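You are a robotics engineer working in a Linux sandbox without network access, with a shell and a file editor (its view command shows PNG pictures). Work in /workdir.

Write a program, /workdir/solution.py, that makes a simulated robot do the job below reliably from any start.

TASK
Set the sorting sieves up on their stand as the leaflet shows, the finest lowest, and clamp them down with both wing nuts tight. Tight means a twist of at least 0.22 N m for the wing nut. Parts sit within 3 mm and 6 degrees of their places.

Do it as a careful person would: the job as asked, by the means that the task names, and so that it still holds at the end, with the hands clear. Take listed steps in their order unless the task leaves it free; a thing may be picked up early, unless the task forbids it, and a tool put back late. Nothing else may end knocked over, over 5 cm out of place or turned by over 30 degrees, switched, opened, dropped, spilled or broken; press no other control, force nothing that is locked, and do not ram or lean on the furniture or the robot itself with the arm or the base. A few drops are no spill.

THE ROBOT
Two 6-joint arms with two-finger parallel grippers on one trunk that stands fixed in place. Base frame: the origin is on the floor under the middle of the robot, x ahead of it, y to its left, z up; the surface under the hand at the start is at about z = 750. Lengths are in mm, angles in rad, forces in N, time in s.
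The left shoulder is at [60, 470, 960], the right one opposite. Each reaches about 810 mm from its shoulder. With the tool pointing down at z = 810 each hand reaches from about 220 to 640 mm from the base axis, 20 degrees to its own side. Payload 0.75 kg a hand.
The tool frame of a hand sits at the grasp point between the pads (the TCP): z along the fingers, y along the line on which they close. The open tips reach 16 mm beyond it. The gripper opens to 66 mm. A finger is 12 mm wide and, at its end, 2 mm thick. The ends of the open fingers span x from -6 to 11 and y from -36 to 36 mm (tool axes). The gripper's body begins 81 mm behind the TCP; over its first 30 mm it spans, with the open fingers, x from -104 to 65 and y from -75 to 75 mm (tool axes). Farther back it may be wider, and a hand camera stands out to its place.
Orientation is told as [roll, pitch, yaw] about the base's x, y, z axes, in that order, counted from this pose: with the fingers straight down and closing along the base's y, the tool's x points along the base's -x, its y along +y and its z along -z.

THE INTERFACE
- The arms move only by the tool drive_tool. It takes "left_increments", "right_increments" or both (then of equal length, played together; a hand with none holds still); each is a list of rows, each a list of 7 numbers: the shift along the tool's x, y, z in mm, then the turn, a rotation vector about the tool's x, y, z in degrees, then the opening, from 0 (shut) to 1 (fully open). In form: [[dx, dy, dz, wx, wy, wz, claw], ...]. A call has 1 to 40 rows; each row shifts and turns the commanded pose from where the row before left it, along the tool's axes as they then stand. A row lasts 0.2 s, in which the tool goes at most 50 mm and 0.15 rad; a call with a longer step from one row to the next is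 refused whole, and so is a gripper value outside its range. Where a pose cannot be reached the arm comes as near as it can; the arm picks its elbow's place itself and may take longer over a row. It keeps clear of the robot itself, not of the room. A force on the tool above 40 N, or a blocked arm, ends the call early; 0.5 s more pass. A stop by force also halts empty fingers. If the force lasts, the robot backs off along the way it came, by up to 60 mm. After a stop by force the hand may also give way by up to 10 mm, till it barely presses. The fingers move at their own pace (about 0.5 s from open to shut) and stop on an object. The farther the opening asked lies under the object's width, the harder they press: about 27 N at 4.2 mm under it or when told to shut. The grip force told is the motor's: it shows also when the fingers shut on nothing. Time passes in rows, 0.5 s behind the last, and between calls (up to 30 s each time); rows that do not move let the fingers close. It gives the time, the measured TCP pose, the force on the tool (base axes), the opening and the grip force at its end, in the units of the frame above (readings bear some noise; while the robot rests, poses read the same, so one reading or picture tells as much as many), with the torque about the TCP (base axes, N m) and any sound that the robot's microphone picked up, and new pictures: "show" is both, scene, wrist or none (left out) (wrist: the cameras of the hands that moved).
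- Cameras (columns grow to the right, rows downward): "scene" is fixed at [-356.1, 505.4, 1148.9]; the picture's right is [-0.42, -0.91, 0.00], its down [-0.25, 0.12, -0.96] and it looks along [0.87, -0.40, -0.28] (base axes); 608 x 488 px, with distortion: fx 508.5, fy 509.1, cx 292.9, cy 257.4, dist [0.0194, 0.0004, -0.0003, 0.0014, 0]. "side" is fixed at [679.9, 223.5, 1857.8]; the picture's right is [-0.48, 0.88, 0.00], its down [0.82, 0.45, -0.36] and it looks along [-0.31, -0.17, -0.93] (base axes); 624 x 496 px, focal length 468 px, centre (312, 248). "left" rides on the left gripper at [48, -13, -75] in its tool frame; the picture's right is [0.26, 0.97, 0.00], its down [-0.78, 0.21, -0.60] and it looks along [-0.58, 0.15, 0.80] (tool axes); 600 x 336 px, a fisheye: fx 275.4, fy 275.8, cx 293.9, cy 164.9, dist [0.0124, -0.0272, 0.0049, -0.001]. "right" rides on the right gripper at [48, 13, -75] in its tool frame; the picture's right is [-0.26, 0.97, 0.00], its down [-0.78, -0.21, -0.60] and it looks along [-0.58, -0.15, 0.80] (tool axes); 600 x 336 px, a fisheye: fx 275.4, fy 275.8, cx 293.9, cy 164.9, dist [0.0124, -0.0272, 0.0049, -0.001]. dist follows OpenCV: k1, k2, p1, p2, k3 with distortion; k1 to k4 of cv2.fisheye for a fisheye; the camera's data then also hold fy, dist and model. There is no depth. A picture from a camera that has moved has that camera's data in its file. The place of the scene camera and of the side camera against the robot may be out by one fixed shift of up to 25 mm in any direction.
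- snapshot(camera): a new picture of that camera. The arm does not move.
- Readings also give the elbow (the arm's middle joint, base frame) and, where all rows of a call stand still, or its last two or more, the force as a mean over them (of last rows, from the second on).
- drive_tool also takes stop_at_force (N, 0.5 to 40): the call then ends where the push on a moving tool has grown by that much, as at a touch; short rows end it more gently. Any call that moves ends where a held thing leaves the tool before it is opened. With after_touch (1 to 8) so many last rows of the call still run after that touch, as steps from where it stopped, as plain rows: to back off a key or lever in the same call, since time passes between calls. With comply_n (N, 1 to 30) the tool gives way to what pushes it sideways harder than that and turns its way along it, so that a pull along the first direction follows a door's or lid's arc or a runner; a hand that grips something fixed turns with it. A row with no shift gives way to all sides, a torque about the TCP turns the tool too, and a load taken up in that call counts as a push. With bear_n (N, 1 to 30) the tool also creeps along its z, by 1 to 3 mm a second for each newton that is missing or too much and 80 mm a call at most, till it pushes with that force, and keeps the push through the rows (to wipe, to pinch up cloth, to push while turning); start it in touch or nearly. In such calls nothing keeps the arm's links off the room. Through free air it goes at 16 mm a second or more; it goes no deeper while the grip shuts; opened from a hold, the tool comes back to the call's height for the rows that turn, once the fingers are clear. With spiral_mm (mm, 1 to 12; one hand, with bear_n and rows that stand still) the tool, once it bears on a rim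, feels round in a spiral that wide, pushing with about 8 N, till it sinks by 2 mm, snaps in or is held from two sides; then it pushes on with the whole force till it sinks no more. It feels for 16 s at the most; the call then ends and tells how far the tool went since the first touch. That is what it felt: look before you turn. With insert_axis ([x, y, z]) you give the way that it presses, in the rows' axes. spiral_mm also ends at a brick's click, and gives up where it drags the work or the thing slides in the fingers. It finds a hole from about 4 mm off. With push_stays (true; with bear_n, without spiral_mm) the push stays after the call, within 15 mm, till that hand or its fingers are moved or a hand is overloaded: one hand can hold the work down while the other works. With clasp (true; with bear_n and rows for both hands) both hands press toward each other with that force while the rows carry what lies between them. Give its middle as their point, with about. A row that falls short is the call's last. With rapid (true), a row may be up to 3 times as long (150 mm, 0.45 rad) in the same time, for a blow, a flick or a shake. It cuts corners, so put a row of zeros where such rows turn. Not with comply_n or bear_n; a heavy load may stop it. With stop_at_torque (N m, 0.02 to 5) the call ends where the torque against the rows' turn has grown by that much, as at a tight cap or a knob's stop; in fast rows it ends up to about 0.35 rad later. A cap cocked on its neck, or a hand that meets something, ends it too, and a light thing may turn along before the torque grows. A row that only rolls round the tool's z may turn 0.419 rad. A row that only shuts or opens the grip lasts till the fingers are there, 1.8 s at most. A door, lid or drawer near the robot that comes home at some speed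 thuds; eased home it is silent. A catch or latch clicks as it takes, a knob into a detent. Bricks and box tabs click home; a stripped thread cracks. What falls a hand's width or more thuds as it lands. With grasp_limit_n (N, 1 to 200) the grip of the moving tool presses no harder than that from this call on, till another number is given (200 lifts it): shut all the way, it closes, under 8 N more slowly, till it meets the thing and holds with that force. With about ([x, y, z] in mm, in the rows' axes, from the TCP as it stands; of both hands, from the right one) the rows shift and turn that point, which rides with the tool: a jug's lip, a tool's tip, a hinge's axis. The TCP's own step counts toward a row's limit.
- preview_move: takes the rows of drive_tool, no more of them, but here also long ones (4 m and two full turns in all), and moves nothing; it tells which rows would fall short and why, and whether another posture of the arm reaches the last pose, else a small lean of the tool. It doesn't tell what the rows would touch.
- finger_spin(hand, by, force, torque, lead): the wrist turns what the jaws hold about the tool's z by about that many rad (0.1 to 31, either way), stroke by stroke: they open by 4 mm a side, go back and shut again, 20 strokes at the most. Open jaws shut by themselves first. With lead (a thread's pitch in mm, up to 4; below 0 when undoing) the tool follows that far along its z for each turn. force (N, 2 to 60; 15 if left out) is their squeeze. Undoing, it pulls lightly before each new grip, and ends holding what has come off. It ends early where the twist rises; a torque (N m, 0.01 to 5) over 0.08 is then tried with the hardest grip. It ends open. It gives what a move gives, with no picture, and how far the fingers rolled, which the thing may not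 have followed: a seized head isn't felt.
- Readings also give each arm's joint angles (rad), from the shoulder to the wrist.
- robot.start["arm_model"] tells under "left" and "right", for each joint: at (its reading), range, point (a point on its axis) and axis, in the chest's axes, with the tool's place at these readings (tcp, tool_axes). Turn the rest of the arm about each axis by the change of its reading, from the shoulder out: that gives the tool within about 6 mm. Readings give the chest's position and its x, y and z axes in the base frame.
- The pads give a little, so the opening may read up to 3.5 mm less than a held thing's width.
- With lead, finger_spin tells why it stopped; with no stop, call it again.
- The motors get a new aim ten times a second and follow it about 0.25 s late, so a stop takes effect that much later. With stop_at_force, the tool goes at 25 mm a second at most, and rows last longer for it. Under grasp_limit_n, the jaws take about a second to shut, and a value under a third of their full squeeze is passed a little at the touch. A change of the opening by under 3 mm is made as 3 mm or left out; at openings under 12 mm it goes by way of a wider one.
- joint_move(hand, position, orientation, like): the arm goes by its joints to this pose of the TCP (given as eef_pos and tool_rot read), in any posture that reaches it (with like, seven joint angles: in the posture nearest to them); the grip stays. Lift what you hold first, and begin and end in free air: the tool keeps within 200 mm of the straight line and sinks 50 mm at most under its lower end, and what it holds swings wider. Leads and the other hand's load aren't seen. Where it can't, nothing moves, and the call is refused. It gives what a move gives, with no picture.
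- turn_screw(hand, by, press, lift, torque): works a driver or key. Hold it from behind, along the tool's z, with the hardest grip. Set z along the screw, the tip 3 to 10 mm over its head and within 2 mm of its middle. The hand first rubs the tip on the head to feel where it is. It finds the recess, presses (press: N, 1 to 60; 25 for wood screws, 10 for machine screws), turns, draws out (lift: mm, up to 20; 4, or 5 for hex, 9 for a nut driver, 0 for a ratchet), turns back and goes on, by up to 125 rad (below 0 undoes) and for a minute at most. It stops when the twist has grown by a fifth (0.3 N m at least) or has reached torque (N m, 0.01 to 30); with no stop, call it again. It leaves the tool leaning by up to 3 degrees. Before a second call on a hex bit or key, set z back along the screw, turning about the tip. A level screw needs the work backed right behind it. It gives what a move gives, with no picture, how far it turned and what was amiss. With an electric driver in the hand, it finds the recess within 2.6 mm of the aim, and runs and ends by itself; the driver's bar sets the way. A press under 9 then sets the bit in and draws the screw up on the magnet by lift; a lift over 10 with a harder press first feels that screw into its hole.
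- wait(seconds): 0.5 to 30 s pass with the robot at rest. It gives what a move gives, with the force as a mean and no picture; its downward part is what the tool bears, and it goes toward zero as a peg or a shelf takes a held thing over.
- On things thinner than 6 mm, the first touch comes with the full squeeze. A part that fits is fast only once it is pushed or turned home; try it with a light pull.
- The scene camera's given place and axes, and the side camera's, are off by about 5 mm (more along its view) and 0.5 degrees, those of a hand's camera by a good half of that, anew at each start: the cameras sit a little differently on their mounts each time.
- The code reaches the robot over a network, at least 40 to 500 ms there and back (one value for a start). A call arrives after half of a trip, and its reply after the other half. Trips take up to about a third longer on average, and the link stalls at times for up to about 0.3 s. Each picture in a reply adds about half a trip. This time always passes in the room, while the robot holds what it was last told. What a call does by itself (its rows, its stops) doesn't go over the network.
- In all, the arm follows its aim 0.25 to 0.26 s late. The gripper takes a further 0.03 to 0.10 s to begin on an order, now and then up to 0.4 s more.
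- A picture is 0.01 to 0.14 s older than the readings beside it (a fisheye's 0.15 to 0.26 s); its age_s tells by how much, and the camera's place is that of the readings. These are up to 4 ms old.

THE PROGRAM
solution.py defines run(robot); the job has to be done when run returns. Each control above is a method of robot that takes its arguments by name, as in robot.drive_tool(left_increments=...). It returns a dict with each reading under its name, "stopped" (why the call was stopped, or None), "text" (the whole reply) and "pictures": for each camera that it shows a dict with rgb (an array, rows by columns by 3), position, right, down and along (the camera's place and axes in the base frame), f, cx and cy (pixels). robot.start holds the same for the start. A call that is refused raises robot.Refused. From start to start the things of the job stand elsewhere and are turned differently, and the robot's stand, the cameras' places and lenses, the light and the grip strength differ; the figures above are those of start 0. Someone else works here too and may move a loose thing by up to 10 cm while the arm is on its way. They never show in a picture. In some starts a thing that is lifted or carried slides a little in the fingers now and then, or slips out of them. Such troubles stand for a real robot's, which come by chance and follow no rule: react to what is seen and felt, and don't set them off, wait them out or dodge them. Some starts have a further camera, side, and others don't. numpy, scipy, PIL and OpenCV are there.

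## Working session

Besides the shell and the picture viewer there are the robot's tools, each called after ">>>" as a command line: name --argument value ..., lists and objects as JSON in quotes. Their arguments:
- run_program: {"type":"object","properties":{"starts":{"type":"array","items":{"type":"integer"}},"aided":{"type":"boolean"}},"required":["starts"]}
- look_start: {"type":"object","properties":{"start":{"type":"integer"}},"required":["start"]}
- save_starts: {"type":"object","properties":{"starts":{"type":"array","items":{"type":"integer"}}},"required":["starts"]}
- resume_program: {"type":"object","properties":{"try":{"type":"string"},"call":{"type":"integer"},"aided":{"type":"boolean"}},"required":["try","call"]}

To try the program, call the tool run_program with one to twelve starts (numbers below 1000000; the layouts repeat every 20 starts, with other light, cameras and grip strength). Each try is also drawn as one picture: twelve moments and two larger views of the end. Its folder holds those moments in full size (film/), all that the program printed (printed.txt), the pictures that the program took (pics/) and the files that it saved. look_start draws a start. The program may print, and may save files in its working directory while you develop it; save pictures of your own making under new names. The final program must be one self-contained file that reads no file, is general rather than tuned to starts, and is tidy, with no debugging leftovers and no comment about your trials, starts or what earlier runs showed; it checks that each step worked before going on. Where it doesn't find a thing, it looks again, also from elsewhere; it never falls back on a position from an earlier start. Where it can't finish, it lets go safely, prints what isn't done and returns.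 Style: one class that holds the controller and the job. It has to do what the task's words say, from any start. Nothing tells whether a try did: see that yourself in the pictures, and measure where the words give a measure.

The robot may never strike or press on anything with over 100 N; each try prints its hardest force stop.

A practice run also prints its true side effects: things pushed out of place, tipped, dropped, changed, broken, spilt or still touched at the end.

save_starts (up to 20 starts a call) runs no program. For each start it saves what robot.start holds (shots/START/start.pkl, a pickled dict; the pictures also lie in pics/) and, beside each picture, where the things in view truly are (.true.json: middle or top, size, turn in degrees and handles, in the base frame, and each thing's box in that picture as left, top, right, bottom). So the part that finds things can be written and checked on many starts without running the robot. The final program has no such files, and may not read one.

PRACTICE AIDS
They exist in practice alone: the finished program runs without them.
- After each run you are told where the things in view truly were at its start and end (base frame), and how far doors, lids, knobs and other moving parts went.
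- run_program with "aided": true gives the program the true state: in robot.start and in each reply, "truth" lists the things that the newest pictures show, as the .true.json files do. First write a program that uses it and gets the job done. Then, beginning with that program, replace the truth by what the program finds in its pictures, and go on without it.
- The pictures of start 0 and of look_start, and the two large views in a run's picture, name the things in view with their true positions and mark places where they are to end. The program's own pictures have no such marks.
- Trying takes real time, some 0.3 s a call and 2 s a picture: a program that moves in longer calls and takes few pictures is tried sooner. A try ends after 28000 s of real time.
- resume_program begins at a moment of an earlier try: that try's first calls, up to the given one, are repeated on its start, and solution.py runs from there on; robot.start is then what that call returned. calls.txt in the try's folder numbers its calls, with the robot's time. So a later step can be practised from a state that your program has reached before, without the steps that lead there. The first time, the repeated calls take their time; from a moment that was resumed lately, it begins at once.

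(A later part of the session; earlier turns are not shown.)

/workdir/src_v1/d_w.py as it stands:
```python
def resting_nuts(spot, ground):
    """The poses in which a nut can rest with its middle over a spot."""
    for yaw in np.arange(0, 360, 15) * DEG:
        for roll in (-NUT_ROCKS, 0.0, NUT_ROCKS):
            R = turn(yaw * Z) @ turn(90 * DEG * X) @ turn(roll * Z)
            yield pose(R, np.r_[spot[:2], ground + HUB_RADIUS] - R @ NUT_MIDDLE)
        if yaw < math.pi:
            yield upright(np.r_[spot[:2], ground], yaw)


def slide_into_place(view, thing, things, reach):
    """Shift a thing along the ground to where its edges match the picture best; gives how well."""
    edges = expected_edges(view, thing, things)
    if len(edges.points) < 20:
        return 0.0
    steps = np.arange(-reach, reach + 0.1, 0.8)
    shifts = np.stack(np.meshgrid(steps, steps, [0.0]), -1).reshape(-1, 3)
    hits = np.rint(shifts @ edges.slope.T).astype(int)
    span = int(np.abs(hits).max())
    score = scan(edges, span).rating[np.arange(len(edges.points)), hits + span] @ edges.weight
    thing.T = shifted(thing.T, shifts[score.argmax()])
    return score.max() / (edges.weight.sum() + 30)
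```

```bash
cd /workdir; cat src/i_job.py src/k_clamp.py src/m_run.py
```

```text
    # ------------------------------------------------------------ fetching a part

    def confirm(self, hand, part, doubt):
        """Look whether a part still rests where it was, and just where."""
        before = part.T
        fit = fit_pose(part, doubt_at_rest(part, doubt), [(self.look(hand), part)], self.things, 2)
        if fit.share < 0.4:
            part.T = before
            raise Setback(f'the {part.name} is no longer where it was')

    def check_grip(self, hand, part):
        arm = self.arms[hand]
        if arm.opening < 0.6 or abs(arm.opening - arm.width) > 5:
            raise Setback(f'the {hand} hand has no hold of the {part.name}')

    def pick(self, part, move):
        hand, arm, part.T = move.hand, self.arms[move.hand], move.start
        arm.claw, arm.width = 1.0, move.width
        self.travel(hand, backed_off(part.T @ move.grasp))
        self.confirm(hand, part, 3)
        arm.claw = OPENING[part.kind] / FULL_OPENING
        self.glide(hand, backed_off(part.T @ move.grasp, 9 if part.kind == 'nut' else 22), 15)
        self.confirm(hand, part, 1)
        T = part.T @ move.grasp
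        self.settle(hand, backed_off(T, 5), slack=(1.2, 1.5, 0.04), tries=2)
        self.steer(hand, pose(p=FINGERTIP), T @ pose(p=FINGERTIP), [2.5, 1, 0, 0], learn=False)
        self.fingers(hand, 0, grasp_limit_n=10 if is_lying(part.T) else 200)
        self.check_grip(hand, part)
        arm.held, arm.grip, arm.taken_at = part, inverse(self.tool(hand)) @ part.T, T
        arm.grip[1, 3] = inverse(move.grasp)[1, 3]
        self.glide(hand, shifted(T, 32 * Z), 15)
        self.check_grip(hand, part)

    def release(self, hand):
        """Take the load off the arm, open the fingers and draw them back."""
        arm = self.arms[hand]
        part, arm.held = arm.held, None
        self.follow(hand, [arm.q], learn=False)
        part.T = self.tool(hand) @ arm.grip
        self.fingers(hand, OPENING[part.kind])
        self.draw_back(hand)

    def draw_back(self, hand):
        ways = [backed_off(self.tool(hand), distance) for distance in (APPROACH, 30, 15)]
        self.glide(hand, next((T for T in ways if joint_room(self.joints_for(hand, T)) > 0), ways[-1]))

    def clear_hands(self):
        """Put back what a hand still holds, and draw both hands away from the things."""
        for hand, arm in self.arms.items():
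            if arm.held and arm.opening > 0.6:
                if norm((self.tool(hand) - arm.taken_at)[:2, 3]) > 15:
                    self.steer(hand, arm.grip, self.tool(hand) @ arm.grip, np.arange(2, arm.held.mouth + 10, 3))
                    self.travel(hand, shifted(arm.taken_at, 25 * Z))
                self.glide(hand, shifted(arm.taken_at, 1.5 * Z), 10)
                self.release(hand)
            arm.held = None
            if clearance(self.arm_extent(hand, arm.q), self.room_extent()) < 8:
                self.follow(hand, [arm.q], learn=False)
                if arm.opening > 0.6:
                    self.fingers(hand, max(arm.opening + 6, arm.claw * FULL_OPENING))
                self.draw_back(hand)

    def set_down(self, hand, T):
        """Put the held part on the board, with the tool turned as at T and over it."""
        arm = self.arms[hand]
        self.travel(hand, shifted(T, 25 * Z))
        self.measure(hand, [hand], 2.5)
        T = shifted(T, (BOARD_TOP - lowest(arm.held.pieces, T @ arm.grip)) * Z)
        self.glide(hand, shifted(T, 6 * Z), 15)
        self.steer(hand, arm.grip, T @ arm.grip, [3, 1, -0.5, -1], learn=False)
        self.release(hand)

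    # ------------------------------------------------------------ putting a part in its place

    def refit(self, part, doubt, views):
        """Fit a part that may be tilted to the views, and then the views and the part together."""
        prior, doubt = part.T, doubt_in_hand(part, doubt)
        fit = fit_pose(part, doubt, [(view, part) for view in views], self.things, 3)
        refine_poses([part] + views, [prior] + [view.T for view in views], block_diag(doubt, *[spread(1, 0.004)] * len(views)),
                     list(itertools.product(views, [self.board, self.stand, part])), self.things)
        return fit

    def measure(self, hand, watchers, doubt):
        """See with these hands' cameras how the held part sits in the fingers."""
        arm = self.arms[hand]
        part = arm.held
        self.check_grip(hand, part)
        part.T = prior = self.tool(hand) @ arm.grip
        views = [self.look(one) for one in watchers]
        for wider in (doubt, 8):
            part.T = prior
            if self.refit(part, wider, views).share > 0.5:
                break
        arm.grip = inverse(self.tool(hand)) @ part.T

    def steer(self, hand, grip, T, heights, learn=True):
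        """Bring a frame of the hand to these heights over T; gives the height that it got to.

        The waist and the elbow, which stick and slip, stay still."""
        arm, nimble = self.arms[hand], [1, 3, 4, 5]
        here = self.tool(hand) @ grip
        keyed = arm.held and arm.held.kind == 'yoke'
        scale = 1 / np.array([0.3, 0.3, 0.3, 0.03, 0.03, 0.005 if keyed else 0.1])
        J = jacobian(hand, arm.q, here[:3, 3])[:, nimble] * scale[:, None]
        path = np.tile(arm.q, (len(heights), 1))
        for q, height in zip(path, heights):
            q[nimble] += np.linalg.lstsq(J, gap(here, shifted(T, height * Z)) * scale, rcond=None)[0]
        self.follow(hand, list(path), learn=learn)
        return gap(T, self.tool(hand) @ grip)[2]

    def insert(self, hand, goal, post):
        """Lower the held part into its seat; where it lands on the rim, lift it and try again."""
        arm, mouth = self.arms[hand], self.arms[hand].held.mouth
        entry = shifted(goal, self.stand.T[:3, :3] @ self.stack_offset) if arm.held.kind in ROUND else goal
        self.travel(hand, shifted(goal, (mouth + 12) * Z) @ inverse(arm.grip))
        if norm(gap(self.tool(OTHER[hand]), post)[:3]) > 20:
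            self.travel(OTHER[hand], post)
        self.measure(hand, HANDS, 3.5)
        self.glide(hand, shifted(entry, (mouth + 6) * Z) @ inverse(arm.grip))
        for attempt in range(10):
            if attempt % 2 == 0:
                self.measure(hand, HANDS, 1.2)
            self.steer(hand, arm.grip, entry, mouth + np.array([6, 6, 4, 2.5, 2.5]))
            height = self.steer(hand, arm.grip, entry, mouth + np.arange(1.5, -4, -1), learn=False)
            if height < mouth - 2:
                height = self.steer(hand, arm.grip, goal, np.linspace(mouth - 4, -1.5, 3 + int(mouth / 4)), learn=False)
                self.measure(hand, HANDS, 1.5)
                if standing_proud(arm.held, goal) < arm.held.slack:
                    return self.release(hand)
            self.steer(hand, arm.grip, entry, np.linspace(height + 2, mouth + 6, 3 + int(mouth / 4)))
        raise Setback(f'the {arm.held.name} does not go into its place')

    def seats(self, part):
        """The poses in which a part may go onto the stand, each with how little it is liked."""
        sides = [side for side in (-1, 1) if side not in self.nuts] if part.kind == 'nut' else [0]
        return [(T, 0.0) for side in sides for T in turned_about(
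            self.stand.T @ pose(p=(0, side * ROD_OFFSET, part.height)), 2 if part.kind == 'yoke' else 24)]

    def accept(self, part, goal, watcher):
        """Check that a part has stayed in its seat, and count it to the stand from now on."""
        seat = inverse(self.stand.T) @ goal
        views = [self.look(watcher, drift=2), self.look(OTHER[watcher])]
        part.T = self.stand.T @ seat
        fit = self.refit(part, 2, views)
        local = inverse(self.stand.T) @ part.T
        offset = (local[:3, 3] - seat[:3, 3]) * [1, 1, 0]
        if fit.share < 0.4 or norm(offset) > 2.8 or standing_proud(part, self.stand.T @ seat) > 2.2:
            raise Setback(f'the {part.name} does not sit in its place')
        if part.kind == 'nut':
            part.side, part.turned, part.drags = int(np.sign(seat[1, 3])), 0.0, []
            self.nuts[part.side] = part
        else:
            self.stack_offset = offset
            seated = upright(seat[:3, 3] + offset, heading(local[:3, 0]))
            self.stand.pieces = self.stand.pieces + [moved(piece, seated) for piece in part.pieces]
            self.forget(part)

    def advance(self, part):
        """Take a part one move nearer to its seat; tells whether it is there."""
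        move = None if is_lying(part.T) else self.best_move(part, self.seats(part))
        if not move:
            move = self.relay_move(part)
            self.pick(part, move)
            self.set_down(move.hand, move.goal @ move.grasp)
            if part.kind == 'nut' and not self.find_nut(part, carry(part.T, NUT_MIDDLE), [self.look(move.hand)]):
                raise Setback('the wing nut has not stayed where it was put')
            return False
        watcher, T = OTHER[move.hand], move.goal @ move.grasp
        post = self.best_post(watcher, part, move.goal, [T, backed_off(T), move.start @ move.grasp])
        self.arms[watcher].claw = 1.0
        self.travel(watcher, post)
        self.look(watcher)
        self.pick(part, move)
        self.insert(move.hand, move.goal, post)
        self.accept(part, move.goal, watcher)
        return True

    def install(self, part):
        if part.kind == 'nut':
            self.seek_nut(part)
        if not any(thing is part for thing in self.things):
            raise Setback(f'the {part.name} is not to be found')
        if not any(self.advance(part) for _ in range(5)):
            raise Setback(f'no way to bring the {part.name} to the stand')

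    # ------------------------------------------------------------ turning the nuts

    def place_nut(self, nut, yaw):
        """Note a nut's pose on its rod from how far it has been turned."""
        nut.T = upright(carry(self.stand.T, (0, nut.side * ROD_OFFSET, nut.height - PITCH * nut.turned / math.tau)), yaw)

    def turning_posture(self, nut):
        """The hand that stands most upright over a nut, and its joint readings there."""
        for lean, hand in itertools.product(np.arange(6, 40) * DEG, HANDS):
            R = hand_axes(heading(nut.T[:3, 3] - SHOULDER[hand]), lean)
            q = self.joints_for(hand, pose(R, carry(nut.T, PINS_OUT * Z) - R @ PINS))
            if q[2] > 0.6 and joint_room(q) > 0.03:
                return hand, q
        raise Setback('no hand reaches the wing nut')

    def brace(self, hand, sweep):
        """Set the shut fingers on the stand's plate, clear of the room that the other hand sweeps."""
        room, options = np.vstack([self.room_extent(), sweep]), []
        for side, swing, lean in itertools.product((-1, 1), np.arange(-30, 31, 15) * DEG, np.arange(20, 61, 8) * DEG):
            spot = carry(self.stand.T, (-36, 44 * side, PLATE_HEIGHT + 6))
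            T = tips_at(spot, hand_axes(heading(spot - SHOULDER[hand]) + swing, lean))
            options.append((self.effort(hand, T, 0, room) + lean ** 2 + swing ** 2, T))
        effort, T = min(options, key=lambda option: option[0])
        if effort == math.inf:
            raise Setback('no way to hold the stand down')
        self.arms[hand].claw = 0.5
        self.travel(hand, backed_off(T))
        self.look(hand)
        self.fingers(hand, 0)
        self.glide(hand, T, 15)
        self.glide(hand, shifted(T, -7 * Z), 15, learn=False)
        self.press(hand)

    def press(self, hand):
        q = self.arms[hand].q
        step = jacobian(hand, q, carry(self.tool(hand), FINGERTIP))[2] * -BRACE_FORCE / JOINT_STIFFNESS
        self.follow(hand, list(np.linspace(q, q + step, 7)[1:]), learn=False)

    def with_pins_at(self, hand, q, point, joints):
        """The posture q, changed in these joints alone so that the point lies between the fingers."""
        q = q.copy()
        for _ in range(2):
            here = carry(self.tool(hand, q), PINS)
            q[joints] += np.linalg.lstsq(jacobian(hand, q, here)[:3, joints], point - here, rcond=None)[0]
        return q

    def pins_to(self, hand, nut, heights, learn=False):
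        """Move the fingers along a nut's axis; gives where they got to from its foot."""
        q = self.arms[hand].q
        self.follow(hand, [self.with_pins_at(hand, q, carry(nut.T, height * Z), [1, 3, 4]) for height in heights], learn)
        return carry(self.tool(hand), PINS) - nut.T[:3, 3]

    def torque(self, hand):
        return -self.arms[hand].moment @ self.tool(hand)[:3, 2]

    def roll(self, hand, to, limit):
        """Roll the hand about the line midway between its fingers; tells whether it got there."""
        q, point = self.arms[hand].q, carry(self.tool(hand), PINS)
        path = [self.with_pins_at(hand, np.r_[q[:5], angle], point, [3, 4])
                for angle in np.linspace(q[5], to, 2 + int(abs(to - q[5]) / 0.14))[1:]]
        if self.follow(hand, path, learn=False, stop_at_torque=limit):
            self.press(OTHER[hand])
            return False
        return True

    def hover(self, hand, nut, ahead=0.0):
        """Hold the fingers over both sides of the wings, if those are that far ahead, with room to roll on."""
        arm, wings = self.arms[hand], compass(heading(nut.T[:3, 0]) - ahead)
        angle = min(np.arange(-2.7, 0.45, 0.03), key=lambda a: abs(self.tool(hand, np.r_[arm.q[:5], a])[:3, 1] @ wings))
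        if abs(angle - arm.q[5]) > 0.2:
            self.play(hand, [arm.aim @ upright((0, 0, 0), (angle - arm.q[5]) * share) for share in (0.5, 1)])
        for _ in range(3):
            if norm((carry(self.tool(hand), PINS) - nut.T[:3, 3])[:2]) > 1.3:
                self.pins_to(hand, nut, [PINS_OUT - 3] * 2, learn=True)

    def see_wings(self, hand, nut, rolled=0.0):
        """Look how far the nut has followed the hand, which has rolled so far."""
        pushed = max(rolled - FREE_PLAY, 0)
        self.hover(hand, nut, pushed)
        view, before, fits = self.look(hand, drift=1.5), heading(nut.T[:3, 0]), []
        for yaw in np.arange(0, 180, 12) * DEG:
            self.place_nut(nut, yaw)
            fits.append(fit_pose(nut, spread(0.4, (0.005, 0.005, 0.15)), [(view, nut)], self.things, 0))
        best = max(fits, key=belief)
        self.place_nut(nut, before)
        if belief(best) < 0.35:
            raise Setback('the wing nut is not to be seen on its rod')
        nut.turned += pushed - 70 * DEG + wrap(before - heading(best.T[:3, 0]) - pushed + 70 * DEG, math.pi)
        self.place_nut(nut, heading(best.T[:3, 0]))

    def enter(self, hand, nut):
        """Lower the fingers on both sides of the nut's hub; gives the hand's roll there."""
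        for _ in range(6):
            self.hover(hand, nut)
            off = self.pins_to(hand, nut, PINS_IN + np.array([11, 6, 2.5, 0, 0]))
            if norm(off[:2]) < 2.3 and off[2] < PINS_IN + 3:
                return self.arms[hand].q[5]
            self.leave(hand, nut, 0.0)
        raise Setback('the fingers do not get down beside the wing nut')

    def leave(self, hand, nut, rolled):
        self.arms[hand].claw = RUNNING_OPENING / FULL_OPENING
        self.pins_to(hand, nut, np.linspace(PINS_IN + 4, PINS_OUT, 4))
        self.see_wings(hand, nut, rolled)

    def attend_to(self, nut):
        """Bring one hand over a nut and hold the stand down with the other; gives the first."""
        self.clear_hands()
        self.place_nut(nut, heading(nut.T[:3, 0]))
        hand, q = self.turning_posture(nut)
        self.travel(hand, shifted(self.tool(hand, q), 6 * Z))
        self.fingers(hand, RUNNING_OPENING, grasp_limit_n=200)
        self.look(hand, drift=1.5)
        self.brace(OTHER[hand], np.vstack([self.arm_extent(hand, np.r_[q[:5], a]) for a in np.arange(-2.8, 2.9, 0.4)]))
        self.place_nut(nut, heading(nut.T[:3, 0]))
        T = self.tool(hand, q)
        self.settle(hand, shifted(T, carry(nut.T, PINS_OUT * Z) - carry(T, PINS)), slack=(1.5, 3, 0.02), tries=3)
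        self.see_wings(hand, nut)
        return hand

    def run_down(self, hand, nut):
        """Turn a nut down its rod, stroke by stroke, till it is about to bear on the yoke."""
        for _ in range(45):
            left = SNUG_TURNS * math.tau - nut.turned
            if left < 0.2:
                return
            start = self.enter(hand, nut)
            free = self.roll(hand, min(start + FREE_PLAY + min(left, LONGEST_STROKE), LAST_ROLL), 0.25)
            nut.drags.append(self.torque(hand))
            self.leave(hand, nut, self.arms[hand].q[5] - start)
            if not free and left < math.tau:
                return
        raise Setback('the wing nut does not run down its rod')

    def tighten(self, hand, nut):
        """Turn a nut on in small steps till the torque shows that it is tight."""
        arm, drag = self.arms[hand], np.median(nut.drags)
        for _ in range(10):
            start, torques = self.enter(hand, nut), [0.0]
            self.fingers(hand, TIGHTENING_OPENING)
            for angle in np.arange(start + FREE_PLAY - 0.1, min(start + FREE_PLAY + 2, LAST_ROLL), 0.1):
                free = self.roll(hand, angle, 1.0)
                torques.append(self.torque(hand) - drag)
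                if min(torques[-2:]) > TIGHT or not free or norm((carry(self.tool(hand), PINS) - nut.T[:3, 3])[:2]) > 4.5:
                    break
            rolled = arm.q[5] - start
            self.roll(hand, arm.q[5] - 0.5, 1.0)
            self.leave(hand, nut, rolled + 0.1)
            if min(torques[-2:]) > TIGHT:
                return
        raise Setback('the wing nut does not come tight')

    def screw(self, nut, tight):
        hand = self.attend_to(nut)
        self.run_down(hand, nut)
        if tight:
            self.tighten(hand, nut)

    # ------------------------------------------------------------ the job

    def persist(self, step, *details):
        """Do a step; after a setback, look everything over and do it again."""
        for attempt in range(6):
            try:
                if attempt and step != self.first_survey:
                    self.clear_hands()
                    self.survey()
                return step(*details)
            except Setback as setback:
                print(f'Setback: {setback}.')
        raise Setback('the same step has failed six times')

    def assemble(self):
        self.persist(self.first_survey)
        while self.loose:
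            if self.loose[0].kind == 'nut':
                self.persist(self.survey)
            self.persist(self.install, self.loose[0])
            self.loose.pop(0)

    def clamp(self):
        """Run one nut down, tighten the other against it, then tighten and try both in turn."""
        first, second = self.nuts.values()
        for nut, tight in ((second, False), (first, True), (second, True), (first, True)):
            self.persist(self.screw, nut, tight)

    def stand_back(self):
        self.clear_hands()
        for hand in HANDS:
            self.travel(hand, REST[hand])

    def work(self):
        try:
            self.assemble()
            self.clamp()
            print('Done: the sieves are stacked and both wing nuts are tight.')
        except Setback as setback:
            missing = [f'the {part.name} is not on the stand' for part in self.loose] + ['the clamp is not tight']
            print(f'Not done, as {setback}: {", ".join(missing)}.')
        for _ in range(2):
            try:
                return self.stand_back()
            except Setback as setback:
                print(f'Setback: {setback}.')
        return None


def run(robot):
    SieveJob(robot).work()
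```

```bash
cd /workdir; cat src/a_geom.py src/c_models.py
```

```text
"""Stack the sorting sieves on their stand and clamp them with the yoke and both wing nuts.

The arms' readings are too coarse for this work, so the hand cameras guide it. Solid models of
the things are fitted to the edges in the pictures; the same fits keep each arm calibrated.
One hand works while the other one watches. Lengths are in mm and angles in rad.
"""
import itertools
import math
from types import SimpleNamespace as Record

import cv2
import numpy as np
from scipy.linalg import block_diag
from scipy.ndimage import gaussian_filter1d
from scipy.spatial import ConvexHull
from scipy.spatial.transform import Rotation

DEG = math.pi / 180
X, Y, Z = np.eye(3)
HANDS = ('left', 'right')
SIDE = {'left': 1, 'right': -1}
OTHER = {'left': 'right', 'right': 'left'}


# ---------------------------------------------------------------- poses

def unit(v):
    return v / (np.linalg.norm(v, axis=-1, keepdims=True) + 1e-12)


def norm(v):
    return float(np.linalg.norm(v))


def wrap(angle, period=2 * math.pi):
    return (angle + period / 2) % period - period / 2


def heading(v):
    return math.atan2(v[1], v[0])


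def compass(angle):
    return np.array([math.cos(angle), math.sin(angle), 0.0])


def turn(vector):
    return cv2.Rodrigues(np.asarray(vector, float))[0]


def turn_vector(R):
    return Rotation.from_matrix(R).as_rotvec()


def turn_between(a, b):
    axis = np.cross(a, b)
    return turn(unit(axis) * math.atan2(norm(axis), np.dot(a, b)))


def pose(R=np.eye(3), p=(0, 0, 0)):
    T = np.eye(4)
    T[:3, :3], T[:3, 3] = R, p
    return T


def upright(p, yaw=0.0):
    return pose(turn(yaw * Z), p)


def inverse(T):
    return pose(T[:3, :3].T, -T[:3, :3].T @ T[:3, 3])


def carry(T, points):
    return np.asarray(points, float) @ T[:3, :3].T + T[:3, 3]


def shifted(T, shift):
    return pose(T[:3, :3], T[:3, 3] + shift)


def nudged(T, twist):
    """T shifted by twist[:3] and turned about its own origin by twist[3:] (base axes)."""
    return pose(turn(twist[3:]) @ T[:3, :3], T[:3, 3] + twist[:3])


def gap(A, B):
    """The twist that nudges A onto B."""
    return np.r_[B[:3, 3] - A[:3, 3], turn_vector(B[:3, :3] @ A[:3, :3].T)]


def lever(offset):
    """Maps a body's twist about one point to its twist about a point that far from there."""
    A = np.eye(6)
    A[:3, 3:] = np.cross(np.eye(3), offset).T
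    return A


def spread(shift, tilt, R=np.eye(3)):
    """Covariance of a twist with these standard deviations along and about the axes R."""
    B = block_diag(R * np.asarray(shift, float), R * np.asarray(tilt, float))
    return B @ B.T


def hand_axes(yaw, lean=0.0, toward=None):
    """Tool axes: fingers down, turned by yaw, their tips then swung by lean toward a heading."""
    toward = yaw if toward is None else toward
    return turn(lean * np.cross(compass(toward), Z)) @ turn(yaw * Z) @ np.diag([-1.0, 1.0, -1.0])


# ---------------------------------------------------------------- the arms

UPPER_ARM, UPPER_ARM_CRANK, FOREARM, WRIST_TO_TCP = 305.85, 0.196, 300.0, 199.75
SHOULDER = {hand: np.array([60.0, 470.0 * SIDE[hand], 960.0]) for hand in HANDS}
JOINT_SIGN = {'left': np.array([-1, 1, 1, -1, 1, -1]), 'right': np.ones(6)}
JOINT_LOW = np.array([-2.0, -1.2, 0.42, -1.9, 0.28, -2.95])
JOINT_HIGH = np.array([2.0, 1.19, 2.9, 1.9, 2.1, 2.95])
FULL_OPENING = 66.0
LEAST_STEP = 1.1  # the motors ignore smaller changes of the commanded pose
# How far each joint gives to the weights at the wrist, along the tool's z and along its x.
GIVE = np.array([[0, 0.043, 0.032, 0, 0, 0], [0, 4, 2, 5, 5.5, 0], [0, 0, 0, 1, 2.8, 2]]) / 1000
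FRICTION_LAG = np.array([5.2, 13.0, 8.5, 2.2, 3.0, 5.8]) / 1000
JOINT_STIFFNESS = np.array([43, 265, 227, 78, 37, 10.4]) * 1000  # N mm for each rad
JOINT_SCATTER = np.array([1.5, 2.0, 3.0, 0.5, 0.5, 1.5]) / 1000
MOUNT = {hand: pose(Rotation.from_matrix([[0.256 * s, -0.777, -0.575], [0.967, 0.206 * s, 0.153 * s],
                                          [0.0, -0.595, 0.8035]]).as_matrix(), (48.4, -12.8 * s, -74.7))
         for hand, s in SIDE.items()}
# How far off these may be: the arm's foot, its joints' zeros, the camera's mount, and a rest
# that changes with the posture.
ARM_ERRORS = np.array([15, 15, 2.5, 0.004, 0.004, 0.02] + [0.03] * 6
                      + [3] * 3 + [0.006] * 3 + [0.7] * 3 + [0.0025] * 3)


def chain(hand, q):
    """The tool's pose, and a point on each joint's axis with that axis."""
    waist = turn(q[0] * Z)
    elbow = SHOULDER[hand] + waist @ turn((q[1] + UPPER_ARM_CRANK) * Y) @ (UPPER_ARM * Z)
    fore = waist @ turn((q[1] + q[2] - math.pi / 2) * Y)
    wrist = elbow + FOREARM * fore[:, 0]
    bent = fore @ turn(q[3] * X) @ turn(q[4] * Y)
    R = bent @ turn(q[5] * X) @ turn(math.pi / 2 * Y)
    points = np.array([SHOULDER[hand], SHOULDER[hand], elbow, wrist, wrist, wrist])
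    axes = np.array([Z, waist[:, 1], waist[:, 1], fore[:, 0], bent[:, 1], bent[:, 0]])
    return pose(R, wrist + WRIST_TO_TCP * R[:, 2]), points, axes


def tool_pose(hand, q):
    return chain(hand, q)[0]


def jacobian(hand, q, at):
    """The twist of a frame at this point of the hand for each joint's turn."""
    _, points, axes = chain(hand, q)
    return np.vstack([np.cross(axes, at - points).T, axes.T])


def sag(hand, q):
    """How far the arm's weight pulls each joint off its aim."""
    T, points, axes = chain(hand, q)
    levers = GIVE[0, :, None] * (points[3] - points) + GIVE[1:].T @ T[:3, [2, 0]].T
    return (np.cross(Z, levers) * axes).sum(1)


def joints_at(hand, T):
    """The joint angles, elbow up, that come nearest to the tool pose T."""
    d = T[:3, 3] - WRIST_TO_TCP * T[:3, 2] - SHOULDER[hand]
    cosine = min(1.0, max(-1.0, (d @ d - UPPER_ARM ** 2 - FOREARM ** 2) / (2 * UPPER_ARM * FOREARM)))
    bend = math.acos(cosine)
    lean = (math.atan2(math.hypot(d[0], d[1]), d[2])
            - math.atan2(FOREARM * math.sin(bend), UPPER_ARM + FOREARM * cosine))
    fore = turn(heading(d) * Z) @ turn((lean + bend - math.pi / 2) * Y)
    M = fore.T @ T[:3, :3] @ turn(-math.pi / 2 * Y)
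    return np.array([heading(d), lean - UPPER_ARM_CRANK, bend + UPPER_ARM_CRANK,
                     math.atan2(M[1, 0], -M[2, 0]), math.acos(min(1.0, max(-1.0, M[0, 0]))),
                     math.atan2(M[0, 1], M[0, 2])])


def joint_room(q):
    """How far the nearest joint is from the end of its working range."""
    return float(np.minimum(q - JOINT_LOW, JOINT_HIGH - q).min())


def fewest_joints(J, error):
    """The joint steps that undo most of an error, given that each joint that moves also scatters."""
    def outcome(chosen):
        step = np.zeros(6)
        step[chosen] = np.linalg.solve(J[:, chosen].T @ J[:, chosen] + 100 * np.eye(len(chosen)), J[:, chosen].T @ error)
        return norm(error - J @ step) ** 2 + ((J * JOINT_SCATTER)[:, chosen] ** 2).sum(), step

    subsets = (list(c) for n in range(1, 7) for c in itertools.combinations(range(6), n))
    return min(map(outcome, subsets), key=lambda result: result[0])[1]


def row_steps(start, end):
    """Poses from start to end, no farther apart than one row may go."""
    twist = gap(start, end)
    rolls = norm(twist[:3]) < 1e-6 and norm(np.cross(twist[3:], end[:3, 2])) < 1e-6
    count = max(1, math.ceil(max(norm(twist[:3]) / 49, norm(twist[3:]) / (0.41 if rolls else 0.148))))
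    return [nudged(start, twist * (k + 1) / count) for k in range(count)]


def eased(length, pace):
    """Shares of a way, one for each row, with a gentle start and a gentler end."""
    for count in itertools.count(1):
        k = np.arange(count)
        steps = np.minimum(pace, np.minimum(9.0 * (k + 1), 2.5 * (count - k) ** 1.7))
        if steps.sum() >= length:
            return np.cumsum(steps) / steps.sum()


# ---------------------------------------------------------------- the kit and the hands

TABLE_TOP, TABLE_EDGE, BOARD_TOP = 750.0, 215.0, 759.0
BOARD_HALF = np.array([114.8, 320.0])
STAND_ON_BOARD = np.array([50.0, 0.0, 0.0])
PLATE_HEIGHT, ROD_OFFSET, ROD_HEIGHT, PITCH = 11.5, 58.0, 158.0, 1.0
SIEVE_RADIUS, SIEVE_HEIGHT, FOOT_RADIUS, FOOT_HEIGHT = 38.0, 34.3, 34.0, 6.3
LID_HEIGHT, KNOB_RADIUS, KNOB_TOP = 10.0, 8.0, 30.0
YOKE_HALF, YOKE_HEIGHT = np.array([15.9, 71.9]), 10.0
HUB_RADIUS, HUB_HEIGHT, WING_HALF = 7.2, 10.0, 1.5
NUT_MIDDLE, WING_TIP = np.array([0.0, 0.0, 9.25]), np.array([17.4, 0.0, 13.75])
NUT_ROCKS, NUT_TIPS = 19 * DEG, 34 * DEG  # a lying nut rests on its hub and one wing, or both
WING = [(6.5, 2.5), (11.5, 3.2), (17.3, 11.5), (17.4, 16.0), (15.0, 18.5), (11.5, 18.5), (6.5, 9.5)]

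BOARD = [box((-BOARD_HALF[0], BOARD_HALF[0]), (-BOARD_HALF[1], BOARD_HALF[1]), (-0.9, -0.7), 'wood', 8)]
STAND = [box((-49.9, 49.9), (-79.6, 79.6), (0, PLATE_HEIGHT), 'slate', 4),
         drum(39.6, PLATE_HEIGHT, 17.0, 'steel'), drum(36.0, PLATE_HEIGHT, 17.0, 'steel', hollow=True),
         *(drum(2.95, PLATE_HEIGHT, ROD_HEIGHT - 1.5, 'steel', side * ROD_OFFSET, 8) for side in (-1, 1))]
LID = [drum(SIEVE_RADIUS, FOOT_HEIGHT, LID_HEIGHT, 'white', count=72), drum(FOOT_RADIUS, 0, FOOT_HEIGHT + 1, 'grey'),
       drum(KNOB_RADIUS, LID_HEIGHT, KNOB_TOP, 'white', count=16)]
YOKE = [box((-YOKE_HALF[0], YOKE_HALF[0]), (-YOKE_HALF[1], YOKE_HALF[1]), (0, YOKE_HEIGHT), 'red', 3),
        drum(10.1, 0, YOKE_HEIGHT, 'steel', 0, 24, True),
        *(drum(3.7, 0, YOKE_HEIGHT, 'steel', side * ROD_OFFSET, 12, True) for side in (-1, 1))]
NUT = [drum(HUB_RADIUS, 0, HUB_HEIGHT, 'steel', count=32),
       *(hull([(side * r, y, z) for r, z in WING for y in (-WING_HALF, WING_HALF)], 'steel', 1.3)
         for side in (-1, 1))]


# Round the board: the table, the board's body, and room left to the stock box and the goods
# behind it and to the leaflet beside it.
GROUND = [box((-900, 900), (-900, 900), (-60, TABLE_TOP - BOARD_TOP), pitch=999),
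          box(*np.outer(BOARD_HALF + 1, (-1, 1)), (-9, -3), pitch=999)]
SURROUNDINGS = [hull([(x, y, z) for x, y in ((106, -288), (126, 90), (480, 90), (480, -310)) for z in (0, 131)], pitch=999),
                hull([(x, y, z) for x, y in ((-100, -436), (-50, -622), (370, -514), (318, -320)) for z in (0, 256)], pitch=999),
                hull([(x, y, z) for x, z in ((142, 0), (142, 6), (400, 110), (400, 0)) for y in (60, 600)], pitch=999),
                box((70, 400), (340, 600), (0, 60), pitch=999)]
PLATFORM = [box((-300, 205), (-700, 700), (700, 835), pitch=999)]


def sieve(paint):
    return [drum(SIEVE_RADIUS, FOOT_HEIGHT, SIEVE_HEIGHT, paint, count=72), drum(FOOT_RADIUS, 0, FOOT_HEIGHT + 1, paint)]


def kit():
    """The parts in the order in which they go on, as the leaflet shows it.

    height is that of the seat over the stand's foot, mouth how far over the seat the part is first
    guided, and slack how far over the seat it may be let go."""
    rows = [('catch pan', 'sieve', sieve('grey'), 12.4, 4.6, 2.5), ('fine sieve', 'sieve', sieve('green'), 40.4, 6.3, 3.0),
            ('medium sieve', 'sieve', sieve('yellow'), 68.4, 6.3, 3.0), ('coarse sieve', 'sieve', sieve('blue'), 96.4, 6.3, 3.0),
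            ('sieve lid', 'lid', LID, 124.4, 6.3, 3.0), ('clamp yoke', 'yoke', YOKE, 134.5, 23.5, 8.0)]
    rows += [('wing nut', 'nut', NUT, 150.75, 7.25, 3.0)] * 2
    return [Record(T=None, **dict(zip(('name', 'kind', 'pieces', 'height', 'mouth', 'slack'), row))) for row in rows]


def finger(side):
    """One finger of the shut hand as three pieces, the tip first."""
    sections = [(16, -1, 8.84, 0, 2), (-37, -20, 19.2, 5.1, 25.1), (-44, -24, 25, 6, 28),
                (-55, -24, 26, 7, 28), (-61, -18, 19, 7, 29), (-82, -18, 21, 7, 29)]
    corners = [[(x, side * y, z) for x in (x0, x1) for y in (y0, y1)] for z, x0, x1, y0, y1 in sections]
    return [hull(np.vstack(corners[a:b]), 'black', pitch) for a, b, pitch in ((0, 2, 1.5), (1, 5, 9), (4, 6, 9))]


FINGERS = {side: finger(side) for side in (-1, 1)}
FINGERTIP = np.array([3.9, 0.0, 16.0])
PALM = {hand: [hull([(x, y, z) for z in (-108, -81) for side in (-1, 1)
                     for x, y in ((-33, side * 25), (37, side * 25), (-20, side * 75), (24, side * 75))], pitch=10),
               box((30, 66), (-13 * SIDE[hand] - 14, -13 * SIDE[hand] + 14), (-100, -70), pitch=10),
               box((-106, -52), (-24, 24), (-152, -104), pitch=10),
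               box((-60, 32), (-32, 32), (-225, -108), pitch=10)] for hand in HANDS}


def hand_solids(hand, T, opening):
    """The hand as (pieces, pose) pairs: both fingers, then the palm."""
    return [(FINGERS[side], T @ pose(p=side * opening / 2 * Y)) for side in (-1, 1)] + [(PALM[hand], T)]
```

```bash
cd /workdir; cat src/d_vision.py src/d_w.py; cat dev/full.py; cat dev/build.sh; cat dev/lib.py
```

```text
# ---------------------------------------------------------------- pictures

# Each paint as seen beside the board's wood: a stretch in the plane of log(red / green) and
# log(blue / green), its width, and the range of log brightness.
PAINTS = {
    'wood': ((0.04, -0.12), (-0.09, 0.09), 0.07, (-0.7, 0.7)),
    'slate': ((-0.2, 0.2), (-0.36, 0.37), 0.08, (-4.0, 0.25)),
    'grey': ((-0.14, 0.12), (-0.31, 0.31), 0.07, (-0.7, 1.5)),
    'white': ((-0.13, 0.11), (-0.26, 0.26), 0.07, (-0.3, 1.5)),
    'green': ((-0.5, -0.12), (-1.7, -0.3), 0.17, (-2.0, 1.0)),
    'yellow': ((-0.1, -0.38), (0.15, -1.9), 0.14, (-2.0, 1.0)),
    'blue': ((-0.45, 0.58), (-1.4, 1.05), 0.13, (-2.0, 1.0)),
    'black': ((-0.2, 0.2), (-0.3, 0.3), 0.3, (-4.0, -0.3)),
    'red': ((0.35, 0.17), (1.3, 0.0), 0.16, (-2.0, 1.0)),
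}
STRONG_PAINTS = ('wood', 'slate', 'green', 'yellow', 'blue', 'red')
USUAL_WOOD = np.array([160.0, 128.0, 95.0])
EDGE_GAMMA = 1.6


def new_view(shot, T, wood):
    return Record(rgb=np.asarray(shot['rgb'], np.float32), focal=np.array([shot['f'], shot['fy']]),
                  centre=np.array([shot['cx'], shot['cy']]), dist=np.array(shot['dist']), T=T, wood=wood, hands=[])


def tint(rgb, wood):
    """Two chroma values and the brightness of colours, all as logarithms relative to the wood."""
    rel = np.log(rgb + 10.0) - np.log(wood + 10.0)
    return np.stack([rel[..., 0] - rel[..., 1], rel[..., 2] - rel[..., 1]], -1), rel.mean(-1)


def looks_like(paint, rgb, wood):
    a, b, width, (dark, bright) = (np.array(v) for v in PAINTS[paint])
    chroma, light = tint(rgb, wood)
    along = np.clip((chroma - a) @ (b - a) / ((b - a) @ (b - a)), 0, 1)
    off = np.linalg.norm(chroma - a - along[..., None] * (b - a), axis=-1) / width
    if paint == 'slate':
        off *= np.clip(2.0 + 2.5 * light, 0, 1)
    return np.exp(-0.5 * (off ** 2 + ((light - np.clip(light, dark, bright)) / 0.15) ** 2))


def lens_angle(view, angle):
    return angle * np.polyval([*view.dist[::-1], 1.0], np.minimum(angle, 1.4) ** 2)


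def project(view, points):
    local = (points - view.T[:3, 3]) @ view.T[:3, :3]
    off_axis = np.hypot(local[..., 0], local[..., 1]) + 1e-9
    scale = lens_angle(view, np.arctan2(off_axis, local[..., 2])) / off_axis
    return local[..., :2] * scale[..., None] * view.focal + view.centre


def in_frame(view, pixels, border=4):
    rows, columns = view.rgb.shape[:2]
    return ((pixels > border).all(-1) & (pixels < [columns - 1 - border, rows - 1 - border]).all(-1)
            & (np.linalg.norm(pixels - view.centre, axis=-1) < columns / 2 - 4 - border))


def sample(view, pixels):
    pixels = pixels.astype(np.float32)
    return cv2.remap(view.rgb, pixels[..., 0], pixels[..., 1], cv2.INTER_LINEAR,
                     borderMode=cv2.BORDER_REPLICATE)


def in_sight(view, points, things):
    """Which points lie in the picture, hidden neither by a hand nor by one of the things."""
    eye = view.T[:3, 3]
    seen = in_frame(view, project(view, points))
    rays = unit(points - eye)
    hands = [(pieces, view.T @ T, grown) for pieces, T, grown in view.hands]
    for pieces, T, grown in hands + [(t.pieces, t.T, -0.3) for t in things]:
        for piece in pieces:
            if not piece.hollow:
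                miss = np.linalg.norm(np.cross(rays, carry(T, piece.middle) - eye), axis=1)
                near = seen & (miss < piece.size + 2 * abs(grown))
                if near.any():
                    seen[near] = ~hides(piece, T, eye, points[near], grown)
    return seen


def expected_edges(view, thing, things):
    """The thing's edge points in sight, where they fall and how they shift across the edge."""
    eye = view.T[:3, 3]
    parts = [edges_seen(piece, carry(inverse(thing.T), eye)) for piece in thing.pieces]
    paint = np.concatenate([[piece.paint] * len(part[0]) for piece, part in zip(thing.pieces, parts)])
    points, out, outline = (np.concatenate(column) for column in zip(*parts))
    points, out = carry(thing.T, points), out @ thing.T[:3, :3].T
    seen = in_sight(view, points, things)
    points, out = points[seen], out[seen]
    pixels = project(view, points)
    flow = np.stack([project(view, points + 0.01 * axis) - pixels for axis in (X, Y, Z)], 2) / 0.01
    along = unit(np.einsum('nij,nj->ni', flow, np.cross(out, points - eye)))
    across = along[:, ::-1] * [1, -1]
    across *= np.sign((np.einsum('nij,nj->ni', flow, out) * across).sum(1))[:, None]
    return Record(view=view, thing=thing, points=points, pixels=pixels, along=along, across=across,
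                  slope=np.einsum('ni,nij->nj', across, flow), outline=outline[seen], paint=paint[seen],
                  weight=np.where(outline[seen], 1.0, 0.35))


def scan(edges, reach):
    """Rate each pixel within reach across the expected edges as the true edge."""
    edges.steps = np.arange(-reach, reach + 1)
    lines = edges.pixels[:, None] + edges.across[:, None] * np.arange(-reach - 2, reach + 3)[:, None]
    colours = sum(sample(edges.view, lines + side * edges.along[:, None]) for side in (-1, 0, 1)) / 3

    def contrast(values):
        change = (values[:, 3:-1] - values[:, 1:-3]) / 2
        grey = change.mean(2, keepdims=True)
        return np.sqrt(grey[..., 0] ** 2 + 3 * ((change - grey) ** 2).sum(2))

    strength = contrast(colours)
    edges.sharp = contrast((colours / 255) ** EDGE_GAMMA)
    edges.rating = strength ** 2 / (strength ** 2 + 30) * (0.6 + 0.4 * strength / (strength + 25))
    for paint in set(edges.paint) & set(PAINTS):
        rows = edges.paint == paint
        like = looks_like(paint, colours[rows], edges.view.wood)
        edges.rating[rows] *= 0.1 + 0.9 * like[:, :-4]
        if paint in STRONG_PAINTS:
            edges.rating[rows] *= np.where(edges.outline[rows, None], 1 - 0.7 * like[:, 4:], 0.1 + 0.9 * like[:, 4:])
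    return edges


def nearest_edge(edges, sigma):
    """For each scanned point, the offset of the likeliest edge and the trust in it."""
    sharp, rows = edges.sharp, np.arange(len(edges.points))
    peaks = (sharp[:, 1:-1] >= sharp[:, :-2]) & (sharp[:, 1:-1] > sharp[:, 2:])
    score = peaks * edges.rating[:, 1:-1] * np.exp(-0.5 * (edges.steps[1:-1] / sigma) ** 2)
    best = score.argmax(1) + 1
    before, at, after = (sharp[rows, best + k] for k in (-1, 0, 1))
    offset = edges.steps[best] + np.clip(0.5 * (before - after) / (before - 2 * at + after - 1e-9), -0.5, 0.5)
    return offset, edges.rating[rows, best] * (score.max(1) > 0)


def edge_jacobian(edges, movers):
    """How far each edge point moves across its edge with the twists of the movers (views, things)."""
    J = np.zeros((len(edges.points), 6 * len(movers)))
    for k, mover in enumerate(movers):
        if mover is edges.view or mover is edges.thing:
            moment = np.cross(edges.points - mover.T[:3, 3], edges.slope)
            J[:, 6 * k:6 * k + 6] = np.c_[edges.slope, moment] * (1 if mover is edges.thing else -1)
    return J


def all_edges(pairs, things):
    found = (expected_edges(view, thing, things) for view, thing in pairs)
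    return [edges for edges in found if len(edges.points)]


def search_pose(mover, cov, pairs, things, seed):
    """Move one view or thing, by a narrowing random search, to where outlines match best."""
    rng, start, weight = np.random.default_rng(seed), mover.T, np.linalg.inv(cov)
    for share in (1.0, 0.25):
        found = all_edges(pairs, things)
        if not found:
            return
        telling = np.concatenate([e.outline & (e.paint != 'steel') | (e.thing is mover) for e in found])
        J = np.vstack([edge_jacobian(e, [mover]) for e in found])[telling]
        if len(J) < 12:
            return
        mean, scatter = np.zeros(6), cov * (1.5 * share) ** 2
        blur = float(np.median(np.sqrt((J @ scatter * J).sum(1))))
        reach = int(np.clip(3 * blur, 6, 50))
        rating = np.vstack([scan(e, reach).rating for e in found])[telling]
        rating[:, [0, -1]] = 0
        for _ in range(8):
            if blur < 0.9:
                break
            width = max(1.0, 0.4 * blur)
            soft = np.tanh(gaussian_filter1d(rating, width, axis=1, mode='constant') * width)
            tries = rng.multivariate_normal(mean, scatter, 500, check_valid='ignore')
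            hits = np.clip(np.rint(tries @ J.T).astype(int) + reach, 0, 2 * reach)
            total = tries + gap(start, mover.T)
            score = soft[np.arange(len(J)), hits].sum(1) - 0.7 * (total @ weight * total).sum(1)
            best = tries[np.argsort(-score)[:40]]
            mean, scatter = best.mean(0), 1.2 * np.cov(best.T)
            blur = float(np.median(np.sqrt((J @ scatter * J).sum(1))))
        mover.T = nudged(mover.T, mean)


def refine_poses(movers, priors, cov, pairs, things, sigmas=(2.5, 1.6, 1.1, 0.8, 0.8)):
    """Fit the movers together to the nearest edges; gives their covariance afterwards."""
    weight = information = np.linalg.inv(cov)
    for sigma in sigmas:
        found = [scan(e, 8) for e in all_edges(pairs, things)]
        if not found:
            break
        offset, trust = (np.concatenate(c) for c in zip(*(nearest_edge(e, 1.5 * sigma) for e in found)))
        trust = trust * np.concatenate([e.weight for e in found])
        J = np.vstack([edge_jacobian(e, movers) for e in found])
        away = np.concatenate([gap(prior, mover.T) for prior, mover in zip(priors, movers)])
        step = np.zeros(len(away))
        for _ in range(4):
            w = trust / (1 + ((offset - J @ step) / sigma) ** 2) ** 2
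            information = J.T @ (J * w[:, None]) + weight
            step = np.linalg.solve(information, J.T @ (w * offset) - weight @ away)
        for mover, twist in zip(movers, step.reshape(-1, 6)):
            mover.T = nudged(mover.T, twist)
    return np.linalg.inv(information)


def agreement(pairs, things):
    """The share of the edges that the pictures confirm, and how many points of them were in sight."""
    confirmed = count = 0
    for edges in all_edges(pairs, things):
        offset, trust = nearest_edge(scan(edges, 4), 1.2)
        confirmed += edges.weight @ (np.minimum(2 * trust, 1) * np.exp(-(offset / 1.5) ** 4))
        count += edges.weight.sum()
    return confirmed / max(count, 10), round(count)


def fit_pose(mover, cov, pairs, things, searches=1):
    """Fit one view or thing, from where it is and after wider searches, and keep the best fit."""
    prior, fits = mover.T, []
    for seed in range(searches + 1):
        mover.T = prior
        if seed:
            search_pose(mover, cov, pairs, things, seed)
        after = refine_poses([mover], [prior], cov, pairs, things)
        (share, count), away = agreement(pairs, things), gap(prior, mover.T)
        fits.append(Record(T=mover.T, cov=after, share=share, count=count,
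                           merit=share - 0.7 * away @ np.linalg.solve(cov, away) / max(count, 30)))
    best = max(fits, key=lambda fit: fit.merit)
    mover.T = best.T
    return best


def belief(fit):
    """A fit's share of confirmed edges, counting for less where few were in sight."""
    return fit.share * fit.count / (fit.count + 30)


def ground_grid(T, xs, ys, height):
    """Points over a grid in the level frame T, at this height."""
    grid = carry(T, np.stack([*np.meshgrid(xs, ys, indexing='ij'), np.zeros((len(xs), len(ys)))], -1))
    grid[..., 2] = height
    return grid


def overhead(view, grid, things):
    """The picture laid out on the grid, and where it shows the grid."""
    coarse = grid[::3, ::3]
    seen = in_sight(view, coarse.reshape(-1, 3), things).reshape(coarse.shape[:2])
    seen = cv2.erode(seen.astype(np.uint8), np.ones((2, 2), np.uint8), anchor=(0, 0))
    seen = seen.repeat(3, 0).repeat(3, 1)[:grid.shape[0], :grid.shape[1]]
    return sample(view, project(view, grid)), seen > 0


def resting(pieces, R, spot, ground, middle=(0, 0, 0)):
    """The pose of a part with these axes that touches the ground with its middle over a spot."""
    T = pose(R, np.r_[spot[:2], 0] - R @ middle)
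    return shifted(T, (ground - lowest(pieces, T)) * Z)


def resting_nuts(spot, ground):
    """The poses in which a nut can rest over a spot."""
    for yaw in np.arange(0, 360, 15) * DEG:
        for tip, rock in ((0, -NUT_ROCKS), (0, 0), (0, NUT_ROCKS), (NUT_TIPS, 0), (-90 * DEG, 0)):
            if tip >= 0 or yaw < math.pi:
                yield resting(NUT, turn(yaw * Z) @ turn((90 * DEG + tip) * X) @ turn(rock * Z), spot, ground, NUT_MIDDLE)


def slide_into_place(view, thing, things, reach):
    """Shift a thing along the ground to where its edges match the picture best; gives how well."""
    edges = expected_edges(view, thing, things)
    if len(edges.points) < 20:
        return 0.0
    steps = np.arange(-reach, reach + 0.1, 0.8)
    shifts = np.stack(np.meshgrid(steps, steps, [0.0]), -1).reshape(-1, 3)
    hits = np.rint(shifts @ edges.slope.T).astype(int)
    widest = int(np.abs(hits).max())
    score = scan(edges, widest).rating[np.arange(len(edges.points)), hits + widest] @ edges.weight
    thing.T = shifted(thing.T, shifts[score.argmax()])
    return score.max() / (edges.weight.sum() + 30)


def peaks(score, count, apart):
    """The cells of the highest peaks, at least so many cells apart."""
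    score, cells = score.copy(), np.indices(score.shape)
    for _ in range(count):
        peak = np.unravel_index(score.argmax(), score.shape)
        score[np.hypot(cells[0] - peak[0], cells[1] - peak[1]) < apart] = -np.inf
        yield peak


def outline_score(values, weights, piece, yaw, step):
    """How much more the values are just inside a piece's outline than outside, for each cell as its middle."""
    def mean_over(low, high):
        kernel = ((depth > low) & (depth < high)).astype(np.float32)
        total, weight = (cv2.filter2D(layer.astype(np.float32), -1, kernel, borderType=cv2.BORDER_CONSTANT)
                         for layer in (values, weights))
        return total / (weight + 0.2 * kernel.sum())

    offsets = np.arange(-int(piece.size / step) - 6, int(piece.size / step) + 7) * step
    points = ground_grid(upright((0, 0, 0), -yaw), offsets, offsets, 0)[..., :2]
    if piece.radius:
        depth = piece.radius - np.linalg.norm(points, axis=-1)
    else:
        depth = (piece.corners.max(0)[:2] - np.abs(points)).min(-1)
    return mean_over(0, 9 if piece.radius else 25) - mean_over(-22, -5)


def woodiness(rgb, wood):
    chroma, light = tint(rgb, wood)
    return np.exp(-0.5 * (((chroma / [0.13, 0.22]) ** 2).sum(-1) + (light / 0.45) ** 2))


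def local_mean(values, weights, blur):
    return cv2.GaussianBlur(values, (0, 0), blur) / (cv2.GaussianBlur(weights, (0, 0), blur) + 1e-3)


def oddness(rgb, wood, zone):
    """How much each cell in a zone of a laid-out picture differs, in hue or by being brighter, from those round it."""
    layers, weights = np.dstack(tint(rgb, wood)), np.dstack([zone] * 3).astype(float)
    for _ in range(2):
        off = layers - local_mean(layers * weights, weights, 10)
        odd = np.tanh(4 * np.linalg.norm(off[..., :2], axis=-1) + np.abs(off[..., 2]) + np.maximum(off[..., 2], 0)) ** 2
        weights *= 1.1 - odd[..., None]
    return odd * zone


class FullJob(DevJob):
    def locate(s, view, *a, **k):
        T0=s.camera(view.hand,view.q); v=SieveJob.locate(s,view,*a,**k); who=sys._getframe(1).f_code.co_name
        if who=='look': who=sys._getframe(2).f_code.co_name; s.keep(v,who); print(f'   look#{s.nview} c{s.robot.n} t{s.reply["t"]:.0f} {view.hand} {who} {v.fit.share:.2f}/{v.fit.count}',(gap(T0,v.T)*MM).round(1))
        return v
    look=SieveJob.look
    def take_stock(s, views):
        try: super().take_stock(views)
        finally:
            for v in views: s.keep(v,'survey')
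            print(f'STOCK #{s.nview-9}-{s.nview} c{s.robot.n} t{s.reply["t"]:.0f}',' '.join(f'{v.fit.share:.2f}/{v.fit.count}' for v in views),'board',s.board.T[:2,3].round(1),s.true('board'))
            for p in s.things[1:]:
                if p.kind!='spot': print('   ',p.name,p.T[:3,3].round(1),tilt_of(p.T),'%.2f/%d'%agreement([(v,p) for v in views],s.things),s.near_true(p))
            print('    spots',[x[:2].round() for x in s.spots[:4]],s.true('wing nut'))
    def persist(s, step, *d):
        s.checkpoint(str(s.robot.n)); print('STEP',step.__name__,[getattr(x,'name',x) for x in d],f't{s.reply["t"]:.0f}')
        def wrapped(*d):
            try: return step(*d)
            except Setback: print('  at',[f.name for f in traceback.extract_tb(sys.exc_info()[2])][1:],f'c{s.robot.n} t{s.reply["t"]:.0f}'); s.checkpoint(f'{s.robot.n}_fail'); raise
        return super().persist(step if step==s.first_survey else wrapped,*d)
    def accept(s, part, *a):
        super().accept(part,*a); print('ACCEPT',part.name,s.stack_offset,s.near_true(part))
    def set_down(s, hand, T):
        p=s.arms[hand].held; super().set_down(hand,T); print('SETDOWN',p.name,s.near_true(p))
    def turning_posture(s, nut):
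        h,q=super().turning_posture(nut); print('TURN',nut.side,h,'lean',180-tilt_of(s.tool(h,q))); return h,q
    def see_wings(s, hand, nut, rolled=0.0):
        t0=nut.turned; super().see_wings(hand,nut,rolled)
        print(f'  WINGS rolled {rolled/DEG:.0f} went {(nut.turned-t0)/DEG:.0f} total {nut.turned/math.tau:.2f}','%.2f/%d'%agreement([(s.arms[hand].view,nut)],s.things),'yaw',round(heading(nut.T[:3,0])/DEG),s.near_true(nut),'stand',s.stand.T[:2,3].round(1),round(heading(s.stand.T[:3,0])/DEG,1))
    def pins_to(s, hand, nut, heights, **k):
        r=super().pins_to(hand,nut,heights,**k); print('  pins',round(heights[-1]),r.round(1),s.arms[hand].force.round()); return r
    def roll(s, hand, to, limit):
        r=super().roll(hand,to,limit); a=s.arms[hand]; nut=min(s.nuts.values(),key=lambda n:norm(n.T[:3,3]-s.tool(hand)[:3,3]))
        print(f'  roll {to:.2f} {a.q[5]:.2f} M {s.torque(hand):.2f} w {a.opening} g {s.reply[hand+"_grasp_force"]}',(carry(s.tool(hand),PINS)-nut.T[:3,3]).round(1),'' if r else 'STOP',[t[1] for t in s.near_true(nut)]); return r
    def press(s, hand):
        super().press(hand); s.tell(hand,'  press')
    def play(s, *a, **k):
        r=super().play(*a,**k)
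        if r: print('  stopped:',r)
        return r
def run(robot):
    try: j=FullJob(Counted(robot)); j.work(); print('END',j.robot.n,j.reply['t'])
    except Exception: traceback.print_exc(file=sys.stdout); j.checkpoint('crash')
    print(' '*3000)
#!/bin/bash
# build.sh EXPERIMENT : dev build
cd /workdir
( echo "import os; os.environ['OMP_NUM_THREADS']=os.environ['OPENBLAS_NUM_THREADS']='1'"; cat src/*.py dev/tools.py dev/harness.py "$@" ) > solution.py; python3 -m py_compile solution.py
import os
os.environ['OMP_NUM_THREADS']=os.environ['OPENBLAS_NUM_THREADS']='1'
import glob,sys,pickle,time,json
open('/workdir/tmp/all.py','w').write(''.join(open(_f).read() for _f in sorted(glob.glob('/workdir/src/*.py'))))
exec(compile(open('/workdir/tmp/all.py').read(),'/workdir/tmp/all.py','exec'))
exec(compile(open('/workdir/dev/tools.py').read(),'/workdir/dev/tools.py','exec'))
```

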